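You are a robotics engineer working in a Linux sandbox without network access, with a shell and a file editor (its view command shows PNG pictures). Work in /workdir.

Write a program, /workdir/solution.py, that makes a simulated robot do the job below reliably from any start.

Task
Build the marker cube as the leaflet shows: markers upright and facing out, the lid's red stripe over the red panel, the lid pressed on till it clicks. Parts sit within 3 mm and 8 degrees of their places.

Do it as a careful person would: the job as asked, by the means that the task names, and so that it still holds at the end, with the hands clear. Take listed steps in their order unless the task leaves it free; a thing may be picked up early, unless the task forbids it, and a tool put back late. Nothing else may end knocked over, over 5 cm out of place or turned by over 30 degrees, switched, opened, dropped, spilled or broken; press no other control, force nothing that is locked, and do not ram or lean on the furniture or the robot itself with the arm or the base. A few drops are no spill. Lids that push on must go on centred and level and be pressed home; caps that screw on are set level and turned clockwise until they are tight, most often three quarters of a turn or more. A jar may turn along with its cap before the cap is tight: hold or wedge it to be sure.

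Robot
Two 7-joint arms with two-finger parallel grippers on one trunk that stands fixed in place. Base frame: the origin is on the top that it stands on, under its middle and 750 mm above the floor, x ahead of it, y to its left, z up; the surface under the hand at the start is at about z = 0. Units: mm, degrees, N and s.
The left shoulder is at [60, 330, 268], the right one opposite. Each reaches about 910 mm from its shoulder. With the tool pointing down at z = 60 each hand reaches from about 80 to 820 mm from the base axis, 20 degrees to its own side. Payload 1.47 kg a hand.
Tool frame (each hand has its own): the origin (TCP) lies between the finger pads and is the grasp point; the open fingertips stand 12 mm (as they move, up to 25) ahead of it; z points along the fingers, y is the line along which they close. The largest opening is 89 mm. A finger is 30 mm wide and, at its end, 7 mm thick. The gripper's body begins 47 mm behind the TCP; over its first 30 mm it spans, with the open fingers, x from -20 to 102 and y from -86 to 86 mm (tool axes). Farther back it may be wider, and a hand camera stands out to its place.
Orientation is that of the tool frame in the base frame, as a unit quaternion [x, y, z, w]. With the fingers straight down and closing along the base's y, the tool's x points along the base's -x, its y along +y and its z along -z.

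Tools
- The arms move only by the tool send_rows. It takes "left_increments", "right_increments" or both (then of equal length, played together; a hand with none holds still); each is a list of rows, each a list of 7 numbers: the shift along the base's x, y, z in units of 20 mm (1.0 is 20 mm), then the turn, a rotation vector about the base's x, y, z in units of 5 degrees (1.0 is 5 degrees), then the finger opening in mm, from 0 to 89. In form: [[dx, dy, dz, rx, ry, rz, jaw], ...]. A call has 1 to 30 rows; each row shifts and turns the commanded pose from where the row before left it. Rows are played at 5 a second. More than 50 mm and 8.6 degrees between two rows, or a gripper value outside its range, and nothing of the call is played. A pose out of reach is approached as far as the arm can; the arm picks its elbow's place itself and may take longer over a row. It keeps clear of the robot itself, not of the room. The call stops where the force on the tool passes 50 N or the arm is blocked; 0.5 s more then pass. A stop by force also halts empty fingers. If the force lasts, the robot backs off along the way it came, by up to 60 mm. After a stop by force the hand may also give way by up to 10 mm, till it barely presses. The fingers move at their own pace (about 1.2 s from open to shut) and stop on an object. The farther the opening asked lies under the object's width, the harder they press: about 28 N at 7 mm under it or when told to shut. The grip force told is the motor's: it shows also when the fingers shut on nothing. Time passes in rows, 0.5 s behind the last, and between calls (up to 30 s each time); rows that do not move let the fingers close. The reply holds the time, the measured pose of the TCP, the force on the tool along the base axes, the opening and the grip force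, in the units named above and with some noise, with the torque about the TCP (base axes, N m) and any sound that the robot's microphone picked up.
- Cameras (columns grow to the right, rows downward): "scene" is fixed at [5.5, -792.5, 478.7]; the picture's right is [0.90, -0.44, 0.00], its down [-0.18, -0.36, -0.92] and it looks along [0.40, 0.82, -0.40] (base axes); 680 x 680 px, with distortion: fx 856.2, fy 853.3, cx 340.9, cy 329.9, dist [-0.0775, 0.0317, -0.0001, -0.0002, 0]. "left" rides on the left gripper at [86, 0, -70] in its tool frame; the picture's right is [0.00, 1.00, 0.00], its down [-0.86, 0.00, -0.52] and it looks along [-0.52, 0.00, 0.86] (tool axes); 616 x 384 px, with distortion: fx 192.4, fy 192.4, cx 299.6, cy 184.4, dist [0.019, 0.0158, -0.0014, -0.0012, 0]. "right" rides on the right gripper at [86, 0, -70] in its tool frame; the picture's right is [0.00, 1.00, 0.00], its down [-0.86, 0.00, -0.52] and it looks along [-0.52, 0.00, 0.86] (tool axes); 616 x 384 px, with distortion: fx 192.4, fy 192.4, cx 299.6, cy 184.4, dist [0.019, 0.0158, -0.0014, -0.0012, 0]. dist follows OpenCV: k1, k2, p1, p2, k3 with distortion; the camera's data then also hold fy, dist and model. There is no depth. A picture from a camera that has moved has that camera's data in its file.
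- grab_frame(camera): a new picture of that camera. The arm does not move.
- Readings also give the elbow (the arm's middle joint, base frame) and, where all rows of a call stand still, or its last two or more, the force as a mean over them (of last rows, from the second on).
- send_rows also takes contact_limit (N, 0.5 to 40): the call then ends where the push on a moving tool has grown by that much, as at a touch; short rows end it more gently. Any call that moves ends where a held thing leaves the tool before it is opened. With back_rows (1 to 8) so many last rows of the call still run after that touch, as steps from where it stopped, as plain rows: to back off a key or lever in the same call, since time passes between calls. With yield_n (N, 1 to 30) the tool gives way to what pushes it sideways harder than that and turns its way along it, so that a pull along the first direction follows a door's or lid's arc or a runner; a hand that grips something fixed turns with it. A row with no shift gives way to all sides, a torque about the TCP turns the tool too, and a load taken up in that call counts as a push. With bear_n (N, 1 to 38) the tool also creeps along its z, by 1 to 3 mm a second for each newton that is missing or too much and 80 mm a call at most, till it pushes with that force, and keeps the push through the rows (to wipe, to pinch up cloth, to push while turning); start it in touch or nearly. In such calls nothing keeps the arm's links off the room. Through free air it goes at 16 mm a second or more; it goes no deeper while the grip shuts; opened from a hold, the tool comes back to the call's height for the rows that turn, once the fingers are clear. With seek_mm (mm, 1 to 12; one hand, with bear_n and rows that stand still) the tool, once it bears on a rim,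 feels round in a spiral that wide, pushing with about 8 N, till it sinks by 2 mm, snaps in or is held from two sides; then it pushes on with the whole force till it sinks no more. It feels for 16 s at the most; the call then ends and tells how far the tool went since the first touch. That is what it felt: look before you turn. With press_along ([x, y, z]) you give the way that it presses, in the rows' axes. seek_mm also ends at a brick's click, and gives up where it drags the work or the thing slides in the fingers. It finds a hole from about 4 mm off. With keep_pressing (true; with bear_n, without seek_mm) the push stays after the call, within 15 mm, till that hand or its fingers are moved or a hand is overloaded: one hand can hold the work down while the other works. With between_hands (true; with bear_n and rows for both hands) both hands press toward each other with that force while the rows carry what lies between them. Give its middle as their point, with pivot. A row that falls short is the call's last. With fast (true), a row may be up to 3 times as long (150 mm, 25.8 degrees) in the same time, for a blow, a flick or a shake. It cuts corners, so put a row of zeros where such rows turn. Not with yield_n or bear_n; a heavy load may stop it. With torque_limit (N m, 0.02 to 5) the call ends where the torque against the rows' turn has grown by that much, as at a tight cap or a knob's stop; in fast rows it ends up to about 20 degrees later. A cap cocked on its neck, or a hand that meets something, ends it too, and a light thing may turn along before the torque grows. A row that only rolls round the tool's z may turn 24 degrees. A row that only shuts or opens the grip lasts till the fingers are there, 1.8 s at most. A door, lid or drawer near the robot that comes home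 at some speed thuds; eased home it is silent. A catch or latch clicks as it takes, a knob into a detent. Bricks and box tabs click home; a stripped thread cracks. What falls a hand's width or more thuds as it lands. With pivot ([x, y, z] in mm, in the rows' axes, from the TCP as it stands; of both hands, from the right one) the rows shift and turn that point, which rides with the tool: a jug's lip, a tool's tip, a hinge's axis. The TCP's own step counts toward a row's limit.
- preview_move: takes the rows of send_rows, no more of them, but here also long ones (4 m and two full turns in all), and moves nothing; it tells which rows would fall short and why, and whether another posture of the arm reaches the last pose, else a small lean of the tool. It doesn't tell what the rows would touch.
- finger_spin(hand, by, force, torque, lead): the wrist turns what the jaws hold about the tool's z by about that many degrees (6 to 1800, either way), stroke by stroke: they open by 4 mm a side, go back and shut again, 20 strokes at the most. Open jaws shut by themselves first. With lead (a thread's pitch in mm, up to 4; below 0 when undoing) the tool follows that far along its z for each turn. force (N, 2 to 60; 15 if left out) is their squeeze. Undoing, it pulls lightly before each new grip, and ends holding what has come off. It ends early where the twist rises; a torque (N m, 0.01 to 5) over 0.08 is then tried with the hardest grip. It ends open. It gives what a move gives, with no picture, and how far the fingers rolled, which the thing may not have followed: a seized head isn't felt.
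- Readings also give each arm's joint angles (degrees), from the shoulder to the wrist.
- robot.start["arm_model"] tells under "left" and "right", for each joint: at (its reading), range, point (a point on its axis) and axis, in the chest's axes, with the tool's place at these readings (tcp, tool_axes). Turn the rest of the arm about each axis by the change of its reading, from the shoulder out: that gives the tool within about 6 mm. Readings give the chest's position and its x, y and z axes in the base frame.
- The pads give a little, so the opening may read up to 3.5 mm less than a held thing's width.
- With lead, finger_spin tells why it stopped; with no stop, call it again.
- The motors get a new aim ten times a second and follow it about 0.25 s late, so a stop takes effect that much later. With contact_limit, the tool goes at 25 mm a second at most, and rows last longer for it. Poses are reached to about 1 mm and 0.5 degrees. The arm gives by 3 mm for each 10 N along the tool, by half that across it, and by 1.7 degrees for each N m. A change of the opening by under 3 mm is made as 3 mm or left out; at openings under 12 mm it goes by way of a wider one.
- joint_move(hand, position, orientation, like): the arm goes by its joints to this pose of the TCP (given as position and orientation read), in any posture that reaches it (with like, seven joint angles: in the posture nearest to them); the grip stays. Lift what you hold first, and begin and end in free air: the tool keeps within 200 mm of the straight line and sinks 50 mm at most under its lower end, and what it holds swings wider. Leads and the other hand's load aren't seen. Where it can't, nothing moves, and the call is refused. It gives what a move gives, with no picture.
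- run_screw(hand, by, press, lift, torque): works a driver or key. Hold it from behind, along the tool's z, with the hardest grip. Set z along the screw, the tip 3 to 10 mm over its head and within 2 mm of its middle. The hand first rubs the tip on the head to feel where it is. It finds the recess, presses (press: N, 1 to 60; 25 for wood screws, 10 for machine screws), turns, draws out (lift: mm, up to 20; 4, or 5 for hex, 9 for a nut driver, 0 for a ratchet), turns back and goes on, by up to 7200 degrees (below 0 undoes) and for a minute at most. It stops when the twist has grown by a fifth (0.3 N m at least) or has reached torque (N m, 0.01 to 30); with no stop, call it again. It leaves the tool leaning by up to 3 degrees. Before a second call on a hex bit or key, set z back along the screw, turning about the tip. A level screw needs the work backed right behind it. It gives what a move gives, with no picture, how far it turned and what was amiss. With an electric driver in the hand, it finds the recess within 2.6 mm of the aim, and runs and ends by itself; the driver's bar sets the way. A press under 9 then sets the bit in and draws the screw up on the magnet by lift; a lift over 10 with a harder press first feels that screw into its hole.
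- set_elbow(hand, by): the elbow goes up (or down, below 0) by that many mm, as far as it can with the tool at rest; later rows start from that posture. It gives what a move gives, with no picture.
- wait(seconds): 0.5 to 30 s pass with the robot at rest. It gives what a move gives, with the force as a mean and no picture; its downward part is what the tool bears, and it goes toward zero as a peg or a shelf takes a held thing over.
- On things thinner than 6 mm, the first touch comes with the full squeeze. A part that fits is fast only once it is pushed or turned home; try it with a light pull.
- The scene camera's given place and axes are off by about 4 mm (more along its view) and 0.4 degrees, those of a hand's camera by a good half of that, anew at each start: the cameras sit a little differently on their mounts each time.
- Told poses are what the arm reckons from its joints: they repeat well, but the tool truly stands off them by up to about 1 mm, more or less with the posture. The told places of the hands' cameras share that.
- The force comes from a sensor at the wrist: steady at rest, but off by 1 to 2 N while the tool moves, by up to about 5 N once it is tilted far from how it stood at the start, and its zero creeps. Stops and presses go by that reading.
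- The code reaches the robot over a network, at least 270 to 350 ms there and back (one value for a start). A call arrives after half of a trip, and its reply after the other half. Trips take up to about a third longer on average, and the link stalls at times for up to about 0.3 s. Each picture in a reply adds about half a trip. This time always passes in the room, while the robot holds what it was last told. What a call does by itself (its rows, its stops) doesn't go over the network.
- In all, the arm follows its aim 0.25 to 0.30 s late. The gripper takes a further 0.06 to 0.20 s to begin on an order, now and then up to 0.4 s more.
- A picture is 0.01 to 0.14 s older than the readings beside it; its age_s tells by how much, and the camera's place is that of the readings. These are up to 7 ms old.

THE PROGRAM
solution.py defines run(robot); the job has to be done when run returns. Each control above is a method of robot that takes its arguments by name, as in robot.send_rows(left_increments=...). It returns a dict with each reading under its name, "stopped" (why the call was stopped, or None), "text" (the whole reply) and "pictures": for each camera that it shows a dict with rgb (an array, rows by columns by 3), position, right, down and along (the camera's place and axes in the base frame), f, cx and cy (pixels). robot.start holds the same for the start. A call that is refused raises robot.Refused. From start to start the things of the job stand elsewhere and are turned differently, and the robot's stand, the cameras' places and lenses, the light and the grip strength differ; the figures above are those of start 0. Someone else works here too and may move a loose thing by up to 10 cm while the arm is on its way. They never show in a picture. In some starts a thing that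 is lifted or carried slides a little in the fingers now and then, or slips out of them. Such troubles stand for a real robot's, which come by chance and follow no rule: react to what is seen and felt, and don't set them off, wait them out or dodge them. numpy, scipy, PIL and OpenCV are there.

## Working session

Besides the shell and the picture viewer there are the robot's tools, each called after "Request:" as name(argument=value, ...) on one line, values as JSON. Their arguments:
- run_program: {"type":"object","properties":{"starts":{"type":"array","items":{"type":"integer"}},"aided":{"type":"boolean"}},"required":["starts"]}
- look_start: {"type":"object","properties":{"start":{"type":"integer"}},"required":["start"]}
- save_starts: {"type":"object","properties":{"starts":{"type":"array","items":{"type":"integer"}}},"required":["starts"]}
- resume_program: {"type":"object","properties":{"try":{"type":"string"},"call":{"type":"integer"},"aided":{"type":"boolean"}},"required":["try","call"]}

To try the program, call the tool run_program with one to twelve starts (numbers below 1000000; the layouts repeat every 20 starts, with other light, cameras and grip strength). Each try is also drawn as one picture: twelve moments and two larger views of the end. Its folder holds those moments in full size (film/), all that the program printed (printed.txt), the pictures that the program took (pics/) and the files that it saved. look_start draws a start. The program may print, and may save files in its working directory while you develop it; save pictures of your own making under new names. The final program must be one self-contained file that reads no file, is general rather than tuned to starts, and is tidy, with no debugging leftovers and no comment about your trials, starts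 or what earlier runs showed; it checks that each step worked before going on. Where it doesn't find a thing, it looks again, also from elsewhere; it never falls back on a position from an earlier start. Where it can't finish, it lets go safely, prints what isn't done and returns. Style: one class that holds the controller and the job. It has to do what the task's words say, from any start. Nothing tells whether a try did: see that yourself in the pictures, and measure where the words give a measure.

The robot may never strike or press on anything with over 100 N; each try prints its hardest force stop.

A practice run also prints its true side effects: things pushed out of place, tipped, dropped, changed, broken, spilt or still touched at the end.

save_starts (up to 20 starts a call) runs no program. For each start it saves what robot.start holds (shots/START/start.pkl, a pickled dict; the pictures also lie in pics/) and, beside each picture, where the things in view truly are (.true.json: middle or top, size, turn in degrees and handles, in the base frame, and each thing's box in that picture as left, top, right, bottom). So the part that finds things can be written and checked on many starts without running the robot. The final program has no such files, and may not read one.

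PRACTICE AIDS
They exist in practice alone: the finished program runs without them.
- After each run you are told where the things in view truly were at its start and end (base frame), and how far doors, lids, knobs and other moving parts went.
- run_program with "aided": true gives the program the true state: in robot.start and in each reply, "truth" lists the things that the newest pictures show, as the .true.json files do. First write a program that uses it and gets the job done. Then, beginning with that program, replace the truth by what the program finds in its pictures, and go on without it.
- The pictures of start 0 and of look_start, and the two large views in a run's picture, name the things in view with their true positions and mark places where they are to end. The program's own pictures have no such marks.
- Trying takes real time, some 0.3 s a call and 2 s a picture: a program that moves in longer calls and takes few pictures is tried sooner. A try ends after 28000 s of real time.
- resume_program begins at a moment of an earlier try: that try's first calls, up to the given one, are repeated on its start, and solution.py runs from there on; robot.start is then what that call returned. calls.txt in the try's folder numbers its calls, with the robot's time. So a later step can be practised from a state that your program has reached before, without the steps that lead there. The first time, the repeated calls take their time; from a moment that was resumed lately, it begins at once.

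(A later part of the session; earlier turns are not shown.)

```bash
cd /workdir; ls src w runs; wc -l src/*.py w/*.py
```

```text
runs:
002_start0
003_start0
004_start0
004_start14
004_start15
004_start25
004_start3
004_start50
004_start6
004_start9
005_start1
006_start1
007_start1
008_start1
008_start11
008_start2
008_start21
009_start8
010_start8
011_start2

src:
a_head.py
b_shapes.py
c_parts.py
d_rays.py
e_see.py
f_grip.py
h_plan.py
m_arm.py

w:
__pycache__
a.png
build.py
cmap.py
core.py
cstat.py
devhead.py
dims.py
e1.py
e2.py
e3.py
e4.py
exlib.py
lv.py
mont.py
rect.py
scenes0.png
scenes1.png
scenes2.png
scenes3.png
sl.sh
t1.py
truth.py
vw.py
x1.py
x2.py
x3.py
x4.py
x5.py
   87 src/a_head.py
   65 src/b_shapes.py
   95 src/c_parts.py
   85 src/d_rays.py
  185 src/e_see.py
   21 src/f_grip.py
   35 src/h_plan.py
   82 src/m_arm.py
    9 w/build.py
   13 w/cmap.py
   52 w/core.py
   21 w/cstat.py
   26 w/devhead.py
   75 w/dims.py
   41 w/e1.py
   43 w/e2.py
   30 w/e3.py
   19 w/e4.py
   32 w/exlib.py
   10 w/lv.py
   16 w/mont.py
   17 w/rect.py
   14 w/t1.py
   16 w/truth.py
   13 w/vw.py
   77 w/x1.py
   17 w/x2.py
   31 w/x3.py
   23 w/x4.py
   15 w/x5.py
 1265 total
```

```bash
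cd /workdir; cat src/a_head.py src/b_shapes.py src/c_parts.py
```

```text
"""Builds the marker cube with two arms, guided by the hand cameras.

Units are mm, degrees and N. A pose is a 4 x 4 matrix in the robot's base frame.
"""
from itertools import product
from types import SimpleNamespace

import cv2
import numpy as np
from scipy.spatial.transform import Rotation


# ---------------------------------------------------------------- poses

UP = np.array([0.0, 0.0, 1.0])


def shift(x=0.0, y=0.0, z=0.0):
    pose = np.eye(4)
    pose[:3, 3] = x, y, z
    return pose


def turn(x=0.0, y=0.0, z=0.0):
    """The pose that turns by a rotation vector."""
    pose = np.eye(4)
    pose[:3, :3] = Rotation.from_rotvec([x, y, z], degrees=True).as_matrix()
    return pose


def inverse(pose):
    result = np.eye(4)
    result[:3, :3] = pose[:3, :3].T
    result[:3, 3] = -pose[:3, 3] @ pose[:3, :3]
    return result


def apply(pose, points):
    return np.asarray(points, float) @ pose[:3, :3].T + pose[:3, 3]


def nudged(pose, step):
    """The pose shifted by step[:3] and turned about its origin by step[3:], in base axes."""
    result = turn(*step[3:]) @ pose
    result[:3, 3] = pose[:3, 3] + step[:3]
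    return result


def step_between(start, end):
    """The step with which nudged() takes start to end."""
    rotation = Rotation.from_matrix(end[:3, :3] @ start[:3, :3].T)
    return np.r_[end[:3, 3] - start[:3, 3], rotation.as_rotvec(degrees=True)]


def wrap(angle, period=360.0):
    return (angle + period / 2) % period - period / 2


def bearing(vector):
    return np.degrees(np.arctan2(vector[1], vector[0]))


def heading(angle):
    return np.array([np.cos(np.radians(angle)), np.sin(np.radians(angle)), 0.0])


def tilt(pose):
    return np.degrees(np.arccos(np.clip(pose[2, 2], -1, 1)))


def unit(vectors):
    return vectors / np.maximum(np.linalg.norm(vectors, axis=-1, keepdims=True), 1e-9)


def gap(a, b):
    """The level distance between two poses."""
    return np.linalg.norm(a[:2, 3] - b[:2, 3])


def tool_pose(position, yaw, pitch=0.0):
    """Fingers down, the camera looking toward yaw; a pitch swings the fingers that way too."""
    return shift(*position) @ turn(z=yaw) @ turn(y=180 - pitch)


def tool_yaw(pose):
    return bearing(pose[:, 1]) - 90


# ---------------------------------------------------------------- shapes of the parts

GROUND, RED, GREEN, BLUE, YELLOW, DARK, LIGHT, UNSURE = range(8)


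def box(colour, centre, size):
    return SimpleNamespace(colour=colour, centre=np.array(centre, float), half=np.array(size) / 2, bore=None)


def tube(colour, centre, diameter, height, bore=0.0):
    """An upright cylinder, hollow if it has a bore."""
    half = np.array([diameter, diameter, height]) / 2
    return SimpleNamespace(colour=colour, centre=np.array(centre, float), half=half, bore=bore / 2)


def spaced(half, spacing):
    count = max(1, round(2 * half / spacing))
    return ((np.arange(count) + 0.5) / count * 2 - 1) * half


def solid_edges(solid, spacing):
    """Points on a solid's edges, each followed by the edge's direction."""
    rows = []
    if solid.bore is None:
        for along in range(3):
            if solid.half[along] < 0.2:
                continue
            across = [axis for axis in range(3) if axis != along]
            for signs in product(*[(-1, 1) if solid.half[axis] > 0.2 else (0,) for axis in across]):
                for place in spaced(solid.half[along], spacing):
                    offset = np.eye(3)[along] * place
                    offset[across] = solid.half[across] * signs
                    rows.append([*(solid.centre + offset), *np.eye(3)[along]])
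        return rows
    for radius, end in product({solid.half[0], solid.bore} - {0}, (-1, 1) if solid.half[2] > 0.2 else (0,)):
        for angle in spaced(180, min(30, np.degrees(spacing / radius))):
            rows.append([*(solid.centre + radius * heading(angle) + end * solid.half[2] * UP), *heading(angle + 90)])
    return rows


def shape(solids, spacing=2.0):
    edges = np.array([row for solid in solids if solid.colour != UNSURE for row in solid_edges(solid, spacing)])
    low = np.min([solid.centre - solid.half for solid in solids], axis=0)
    high = np.max([solid.centre + solid.half for solid in solids], axis=0)
    return SimpleNamespace(solids=solids, edges=edges.reshape(-1, 6), spacing=spacing, low=low, high=high)


def marker(centre, across, up, side, rows):
    """A black square with white cells, printed on a face."""
    across, up = np.array(across, float), np.array(up, float)
    out, face, cell = np.cross(across, up), np.abs(across + up), side / 6
    solids = [box(DARK, centre, face * side + 0.02 * np.abs(out))]
    for row, column in product(range(4), repeat=2):
        if rows[row][column] == "1":
            middle = centre + cell * ((column - 1.5) * across + (1.5 - row) * up)
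            solids.append(box(LIGHT, middle, face * cell + 0.04 * np.abs(out)))
    return solids


def placed(solids, pose):
    """Copies of solids at a pose that is turned by quarter turns about z."""
    return [SimpleNamespace(colour=solid.colour, centre=apply(pose, solid.centre), bore=solid.bore,
                            half=abs(pose[:3, :3]) @ solid.half) for solid in solids]


DECK = 14.5            # height of the base plate, on which weights and posts stand
SILL_TOP = 18.5        # height of the coloured sills, on which the panels stand
ROD_TOP = 102.0
ROD_PITCH = 46.0       # rods, sills and panels lie this far from the middle
RING_PITCH = 18.0
POST_LENGTH = 80.0
PANEL_WIDTH, PANEL_HEIGHT = 82.0, 74.0
LID_PLATE, LID_HEIGHT, LID_KNOB = 8.0, 21.0, 48.0
BOARD = 8.0            # thickness of the kitting boards

SIDES = {RED: 0, BLUE: 90, GREEN: 180, YELLOW: 270}    # each side's turn from the red one, which faces -y
CORNERS = list(product((-1, 1), repeat=2))
RINGS = {(-1, -1): YELLOW, (-1, 1): YELLOW, (1, 1): DARK, (1, -1): UNSURE}
MARKERS = {RED: ("0111", "0000", "1111", "0011"), GREEN: ("0111", "0101", "0001", "1011"),
           BLUE: ("1001", "1100", "1010", "1110"), YELLOW: ("1101", "0011", "1100", "1001")}


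def base_shape():
    solids = [box(LIGHT, (0, 0, DECK / 2), (110, 110, DECK))]
    for colour, side in SIDES.items():
        centre = ROD_PITCH * heading(side - 90) + UP * (DECK + SILL_TOP) / 2
        solids.append(box(colour, centre, (*((18, 73) if side % 180 else (73, 18)), SILL_TOP - DECK)))
    for (x, y), colour in RINGS.items():
        solids.append(tube(colour, (x * RING_PITCH, y * RING_PITCH, DECK + 3), 28.7, 6, 22.9))
        solids.append(tube(UNSURE, (x * ROD_PITCH, y * ROD_PITCH, (DECK + ROD_TOP) / 2), 5, ROD_TOP - DECK))
    return shape(solids)


def weight_shape(colour):
    return shape([tube(colour, (0, 0, 12.5), 22, 25), tube(colour, (0, 0, 32.5), 14, 15)], 1.5)


def post_shape():
    solids = [box(DARK, (x * 5.9, y * 5.9, POST_LENGTH / 2), (6.2, 6.2, POST_LENGTH)) for x, y in CORNERS]
    return shape(solids + [box(DARK, (0, 0, POST_LENGTH / 2), (8.7, 8.7, POST_LENGTH))], 1.5)


def panel_shape(colour):
    """A panel stands on its origin; its marker faces -y."""
    middle = np.array([0, -2, PANEL_HEIGHT / 2])
    return shape([box(colour, (0, 0, PANEL_HEIGHT / 2), (PANEL_WIDTH, 4, PANEL_HEIGHT)),
                  box(LIGHT, middle, (46.4, 0.01, 46.4)),
                  *marker(middle, (1, 0, 0), UP, 36, MARKERS[colour])])


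def lid_shape():
    """The lid lies on its origin; its stripe is toward -y."""
    solids = [box(LIGHT, (0, 0, LID_PLATE / 2), (110, 110, LID_PLATE)),
              box(LIGHT, (0, 0, LID_HEIGHT / 2), (LID_KNOB, LID_KNOB, LID_HEIGHT)),
              box(RED, (0, -44, LID_PLATE), (64, 16, 0.02)),
              *marker(UP * LID_HEIGHT, (1, 0, 0), (0, 1, 0), 37.4, ("1011", "0000", "0110", "1111"))]
    holes = [tube(DARK, (x * ROD_PITCH, y * ROD_PITCH, LID_PLATE), 5.5, 0.02) for x, y in CORNERS]
    return shape(solids + holes)


NAMES = {RED: "red", GREEN: "green", BLUE: "blue", YELLOW: "yellow"}

# How each kind of part is handled: the width at which it is gripped, the fingertips' height over its foot,
# the opening to come down with, the turns of the hand that fit it, and how far over its seat it first meets the cube.
KINDS = {"weight": SimpleNamespace(width=14, tips=26.5, opening=28, turns=range(0, 360, 15), entry=6),
         "post": SimpleNamespace(width=18, tips=52, opening=32, turns=range(0, 360, 90), entry=ROD_TOP - DECK),
         "panel": SimpleNamespace(width=4, tips=46, opening=22, turns=(0, 180), entry=DECK + POST_LENGTH - SILL_TOP),
         "lid": SimpleNamespace(width=LID_KNOB, tips=LID_PLATE + 1.5, opening=66, turns=range(0, 360, 90), entry=8)}


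def make_base():
    return SimpleNamespace(name="base", kind="base", colour=None, shape=base_shape(), pose=None)


def make_part(name, kind, colour, part_shape):
    return SimpleNamespace(name=name, kind=kind, colour=colour, shape=part_shape, pose=None, mounted=False)


def make_parts():
    """The parts in the order in which they go in."""
    return [make_part("brass weight", "weight", YELLOW, weight_shape(YELLOW)),
            make_part("brass weight", "weight", YELLOW, weight_shape(YELLOW)),
            make_part("steel weight", "weight", DARK, weight_shape(DARK)),
            *(make_part("corner post", "post", DARK, post_shape()) for _ in CORNERS),
            *(make_part(f"{NAMES[colour]} panel", "panel", colour, panel_shape(colour))
              for colour in (YELLOW, GREEN, BLUE, RED)),
            make_part("lid", "lid", None, lid_shape())]


def seats(part):
    """The poses in the base at which a part may sit."""
    if part.kind == "weight":
        return [shift(x * RING_PITCH, y * RING_PITCH, DECK) for (x, y), ring in RINGS.items() if ring == part.colour]
    if part.kind == "post":
        return [shift(x * ROD_PITCH, y * ROD_PITCH, DECK) for x, y in CORNERS]
    if part.kind == "panel":
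        return [turn(z=SIDES[part.colour]) @ shift(0, -ROD_PITCH, SILL_TOP)]
    return [shift(z=DECK + POST_LENGTH)]
```

```bash
cd /workdir; cat src/d_rays.py src/e_see.py src/f_grip.py
```

```text
# ---------------------------------------------------------------- cameras and rays

def project(view, points, camera=None):
    """The pixels at which a view sees points; those behind or far beside it go far outside."""
    local = apply(inverse(view.camera if camera is None else camera), points)
    depth = np.maximum(local[..., 2], 1e-3)
    x, y = np.clip(local[..., 0] / depth, -3, 3), np.clip(local[..., 1] / depth, -3, 3)
    k1, k2, p1, p2, k3 = view.dist
    r2 = x * x + y * y
    gain = 1 + r2 * (k1 + r2 * (k2 + r2 * k3))
    pixels = np.stack([x * gain + 2 * p1 * x * y + p2 * (r2 + 2 * x * x),
                       y * gain + 2 * p2 * x * y + p1 * (r2 + 2 * y * y)], -1) * view.focal + view.centre
    pixels[(local[..., 2] < 5) | (r2 > 5)] = -1000
    return pixels


def in_picture(view, pixels, margin):
    size = np.array(view.rgb.shape[1::-1])
    return np.all((pixels >= margin) & (pixels <= size - 1 - margin), axis=-1)


def sample(image, pixels):
    """The image's values at an array of pixels, interpolated; zero outside."""
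    flat = pixels.reshape(-1, 2).astype(np.float32)
    padded = np.resize(flat, (len(flat) // 256 + 1, 256, 2))
    values = cv2.remap(image, padded, None, cv2.INTER_LINEAR)
    return values.reshape(-1, *image.shape[2:])[:len(flat)].reshape(pixels.shape[:-1] + image.shape[2:])


def slab_span(origin, rays, low, high):
    first, second = (low - origin) / rays, (high - origin) / rays
    return np.minimum(first, second).max(-1), np.maximum(first, second).min(-1)


def circle_span(origin, rays, radius):
    a = rays[:, 0] ** 2 + rays[:, 1] ** 2
    b = rays[:, :2] @ origin[:2]
    square = b * b - a * (origin[:2] @ origin[:2] - radius ** 2)
    root = np.sqrt(np.maximum(square, 0))
    return np.where(square > 0, (-b - root) / a, np.inf), (-b + root) / a


def first_hit(solid, origin, rays):
    """How far each ray goes till it meets a solid."""
    origin = origin - solid.centre
    if solid.bore is None:
        near, far = slab_span(origin, rays, -solid.half, solid.half)
    else:
        near, far = slab_span(origin[2:], rays[:, 2:], -solid.half[2], solid.half[2])
        enter, leave = circle_span(origin, rays, solid.half[0])
        near, far = np.maximum(near, enter), np.minimum(far, leave)
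        if solid.bore:
            enter, leave = circle_span(origin, rays, solid.bore)
            near = np.where((enter < near) & (near < leave), leave, near)
    return np.where((near < far) & (near > 0), near, np.inf)


def cast(bodies, origin, rays):
    """For each ray: the distance, the colour and the index of the body that it meets first."""
    distance, colour, owner = np.full(len(rays), np.inf), np.full(len(rays), GROUND), np.full(len(rays), -1)
    for index, body in enumerate(bodies):
        start = apply(inverse(body.pose), origin)
        local = rays @ body.pose[:3, :3] + 1e-12
        near, far = slab_span(start, local, body.shape.low, body.shape.high)
        chosen = np.flatnonzero((near < far) & (far > 0))
        for solid in body.shape.solids if len(chosen) else ():
            hit = first_hit(solid, start, local[chosen])
            closer = hit < distance[chosen]
            won = chosen[closer]
            distance[won], colour[won], owner[won] = hit[closer], solid.colour, index
    return distance, colour, owner


def pixel_rays(view, pixels):
    matrix = np.array([[view.focal[0], 0, view.centre[0]], [0, view.focal[1], view.centre[1]], [0, 0, 1]])
    flat = cv2.undistortPoints(pixels.reshape(-1, 1, 2).astype(float), matrix, view.dist).reshape(-1, 2)
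    return unit(np.c_[flat, np.ones(len(flat))]) @ view.camera[:3, :3].T


def told_camera(picture):
    pose = shift(*picture["position"])
    pose[:3, :3] = Rotation.from_matrix(np.array([picture[axis] for axis in ("right", "down", "along")]).T).as_matrix()
    return pose


# ---------------------------------------------------------------- colours

def ramp(values, low, high):
    return np.clip((values - low) / (high - low), 0, 1)


def table_colour(view):
    """The colour of the bare table, which is the brightest large thing below the camera."""
    rows, columns = np.mgrid[2:int(view.centre[1]) + 20:4, 2:view.rgb.shape[1]:4]
    rays = pixel_rays(view, np.stack([columns, rows], -1))
    colours = view.rgb[rows, columns].reshape(-1, 3)
    ground = view.camera[:3, 3] - rays * (view.camera[2, 3] / np.minimum(rays[:, 2], -1e-3))[:, None]
    below = (abs(ground[:, 0] - 300) < 220) & (abs(ground[:, 1]) < 700)
    plain = colours.min(1) > 0.65 * colours.max(1)
    colours = colours[below & plain] if (below & plain).sum() > 200 else colours
    brightness = colours.mean(1)
    return np.median(colours[brightness > 0.8 * np.percentile(brightness, 95)], axis=0)


def colour_maps(view):
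    """For each pixel, how well it matches each colour, from 0 to 1."""
    red, green, blue = np.moveaxis(cv2.GaussianBlur(view.rgb, (0, 0), 0.6) / table_colour(view), -1, 0)
    top = np.maximum(np.maximum(red, green), blue)
    scale = top + 0.08
    maps = np.zeros(top.shape + (8,), np.float32)
    maps[..., RED] = ramp((red - np.maximum(green, blue)) / scale, 0.18, 0.42)
    maps[..., GREEN] = ramp((green - np.maximum(red, blue)) / scale, 0.05, 0.2)
    maps[..., BLUE] = ramp((blue - np.maximum(red, green)) / scale, 0.15, 0.31)
    maps[..., YELLOW] = ramp((np.minimum(red, green) - blue) / scale, 0.1, 0.32)
    plain = 1 - maps.max(-1)
    maps[..., DARK] = plain * ramp(-top, -0.62, -0.15)
    maps[..., LIGHT] = plain * ramp(top, 0.35, 0.9)
    return maps


def colours_at(view, pixels):
    return np.concatenate([sample(half, pixels) for half in view.maps], axis=-1)


def make_view(picture, camera, gripper):
    view = SimpleNamespace(rgb=picture["rgb"].astype(np.float32), camera=camera, gripper=gripper,
                           focal=np.array([picture["f"], picture.get("fy", picture["f"])]),
                           centre=np.array([picture["cx"], picture["cy"]]),
                           dist=np.array(picture.get("dist", np.zeros(5)), float))
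    maps = colour_maps(view)
    view.maps = [np.ascontiguousarray(maps[..., :4]), np.ascontiguousarray(maps[..., 4:])]
    return view


# ---------------------------------------------------------------- fitting shapes to pictures

def side_lines(body, origin):
    """Points on the lines where the sight from origin grazes the body's cylinders."""
    rows = [np.empty((0, 6))]
    for solid in body.shape.solids:
        offset = (apply(inverse(body.pose), origin) - solid.centre)[:2]
        if solid.bore is None or solid.half[2] < 4 or np.linalg.norm(offset) <= solid.half[0]:
            continue
        spread = np.degrees(np.arccos(solid.half[0] / np.linalg.norm(offset)))
        for sign, height in product((-1, 1), spaced(solid.half[2], body.shape.spacing)):
            point = solid.centre + solid.half[0] * heading(bearing(offset) + sign * spread) + height * UP
            rows.append([[*point, *UP]])
    return np.vstack(rows)


def outline(view, body, others):
    """The body's edges that part two colours in this view."""
    origin = view.camera[:3, 3]
    edges = np.vstack([body.shape.edges, side_lines(body, origin)])
    edges = edges[in_picture(view, project(view, apply(body.pose, edges[:, :3])), 5)]
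    points = apply(body.pose, edges[:, :3])
    rays, reach = unit(points - origin), np.linalg.norm(points - origin, axis=1)
    across = np.cross(rays, edges[:, 3:] @ body.pose[:3, :3].T)
    length, across = np.linalg.norm(across, axis=1), unit(across)
    offsets = np.array([-0.05, 0.05, -1.3, 1.3]) / view.focal[0]
    probes = unit(rays + offsets[:, None, None] * across).reshape(-1, 3)
    distance, colour, owner = (found.reshape(4, -1) for found in cast([body, view.gripper, *others], origin, probes))
    keep = (((owner[:2] == 0) & (abs(distance[:2] - reach) < 1.5)).any(0) & (distance[:2].min(0) > reach - 1.5)
            & (colour[0] != colour[1]) & (colour[:2] == colour[2:]).all(0) & (colour != UNSURE).all(0)
            & (colour[0] + colour[1] != LIGHT + GROUND) & (length > 0.25))
    points, across = points[keep], across[keep]
    pixels = project(view, points)
    along = unit(project(view, points + 0.1 * edges[keep, 3:] @ body.pose[:3, :3].T) - pixels)
    normals = along[:, ::-1] * [1, -1]
    normals *= np.sign(np.sum(normals * (project(view, points + 0.1 * across) - pixels), axis=1))[:, None]
    return SimpleNamespace(view=view, local=edges[keep, :3], normals=normals, before=colour[0, keep],
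                           after=colour[1, keep])


def match_edges(edges, pixels, reach):
    """Looks across each expected edge for its change of colour; sets target and weight."""
    steps = np.arange(-reach - 2, reach + 2.01, 0.5)
    each, along = np.arange(len(pixels)), edges.normals[:, ::-1] * [1, -1]
    line = pixels[:, None] + steps[:, None] * edges.normals[:, None]
    strips = line + np.array([-1, 0, 1])[:, None, None, None] * along[:, None]
    colours = colours_at(edges.view, strips).mean(0)
    colours[..., LIGHT] *= 0.5
    level = colours[each, :, edges.after] - colours[each, :, edges.before]
    change = (level[:, 4:] - level[:, :-4])[:, 2:-2]
    best = np.argmax(change * (1 - 0.3 * (steps[4:-4] / reach) ** 2), axis=1)
    strength, best = change[each, best], best + 4
    rgb = sample(edges.view.rgb, strips).mean(0)
    profile = np.einsum("nsc,nc->ns", rgb, rgb[each, best + 3] - rgb[each, best - 3])
    slope = np.zeros_like(profile)
    slope[:, 1:-1] = profile[:, 2:] - profile[:, :-2]
    best += np.argmax(slope[each[:, None], best[:, None] + np.arange(-2, 3)], axis=1) - 2
    left, middle, right = (slope[each, best + step] for step in (-1, 0, 1))
    peak = np.clip((right - left) / (2 * np.maximum(2 * middle - left - right, 1e-6)), -1, 1)
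    edges.target = pixels + (steps[best] + 0.5 * peak)[:, None] * edges.normals
    edges.weight = ramp(strength, 0.08, 0.3) * in_picture(edges.view, edges.target, 3)


def edge_errors(edges, pose, camera=None):
    pixels = project(edges.view, apply(pose, edges.local), camera)
    return np.sum((pixels - edges.target) * edges.normals, axis=1)


def robust_solve(errors, weights, values, spreads, tolerance):
    """Gauss-Newton with outliers cut off; spreads say how far each value may be from zero."""
    free = np.flatnonzero(spreads)
    for _ in range(4):
        current = errors(values)
        slopes = np.stack([(errors(values + 0.01 * np.eye(len(values))[k]) - current) / 0.01 for k in free], 1)
        trust = weights / (1 + (current / tolerance) ** 2) ** 2
        prior = 1 / spreads[free] ** 2
        values = values.copy()
        values[free] -= np.linalg.solve(slopes.T * trust @ slopes + np.diag(prior),
                                        slopes.T * trust @ current + prior * values[free])
    return values


def fit(body, views, others, spreads, reaches=(5, 3, 2, 1.5), frame=None):
    """Moves a body till its outline lies on the pictures' edges.

    spreads say how freely it may shift along and turn about the axes of frame.
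    Returns the moved body, with the share of its outline that was found as its score.
    """
    frame = shift(*body.pose[:3, 3]) if frame is None else frame
    values, spreads = np.zeros(6), np.array(spreads, float)

    def pose_at(step):
        return frame @ nudged(np.eye(4), step) @ inverse(frame) @ body.pose

    def errors(step):
        return np.concatenate([edge_errors(edges, pose_at(step)) for edges in found])

    moved = SimpleNamespace(**vars(body))
    moved.score, moved.seen = 0.0, 0
    for reach in reaches:
        found = [edges for edges in (outline(view, moved, others) for view in views) if len(edges.local)]
        moved.seen = sum(len(edges.local) for edges in found)
        if moved.seen < 10:
            moved.score = 0.0
            break
        for edges in found:
            match_edges(edges, project(edges.view, apply(moved.pose, edges.local)), reach)
        weights = np.concatenate([edges.weight for edges in found])
        values = robust_solve(errors, weights, values, spreads, 0.6 * reach)
        moved.pose = pose_at(values)
        moved.score = float(np.mean((weights > 0.2) & (abs(errors(values)) < 1)))
    return moved


def fit_camera(body, views, others):
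    """The correction of the camera's place that makes views of a level body agree, and the body's pose."""
    told = [view.camera for view in views]
    values, spreads = np.zeros(12), np.array([3, 3, 3, 0.3, 0.3, 0.3, 10, 10, 0, 0, 0, 10])

    def errors(step):
        return np.concatenate([edge_errors(edges, nudged(body.pose, step[6:]), camera @ nudged(np.eye(4), step[:6]))
                               for edges, camera in zip(found, told)])

    for reach in (6, 4, 3, 2, 1.5):
        moved = SimpleNamespace(shape=body.shape, pose=nudged(body.pose, values[6:]))
        found = [outline(view, moved, others) for view in views]
        for edges in found:
            match_edges(edges, project(edges.view, apply(moved.pose, edges.local)), reach)
        weights = np.concatenate([edges.weight for edges in found])
        values = robust_solve(errors, weights, values, spreads, 0.6 * reach)
        for view, camera in zip(views, told):
            view.camera = camera @ nudged(np.eye(4), values[:6])
    score = np.mean((weights > 0.2) & (abs(errors(values)) < 1))
    return nudged(np.eye(4), values[:6]), nudged(body.pose, values[6:]), score


# ---------------------------------------------------------------- the gripper

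CAMERA_MOUNT = shift(85.8, 0, -70.7) @ turn(y=-31.1) @ turn(z=90)


def finger_reach(opening):
    """How far the fingertips stand ahead of the TCP; the fingers swing on links 55 mm long."""
    return np.sqrt(55 ** 2 - (opening / 2 - 8.2) ** 2) - 30


def gripper_body(pose, opening):
    """The parts of the gripper that hide things from its camera, a little oversize."""
    tip, inner = finger_reach(opening), opening / 2 - 1
    solids = [box(UNSURE, (0, 0, -90), (76, 110, 86))]
    for side in (-1, 1):
        solids += [box(UNSURE, (0, side * (inner + 5), tip - 24), (34, 10, 52)),
                   box(UNSURE, (0, side * (inner + 8), tip - 39), (34, 16, 40)),
                   box(UNSURE, (0, side * (inner + 17), tip - 55), (38, 30, 40))]
    return SimpleNamespace(shape=shape(solids), pose=pose)
```

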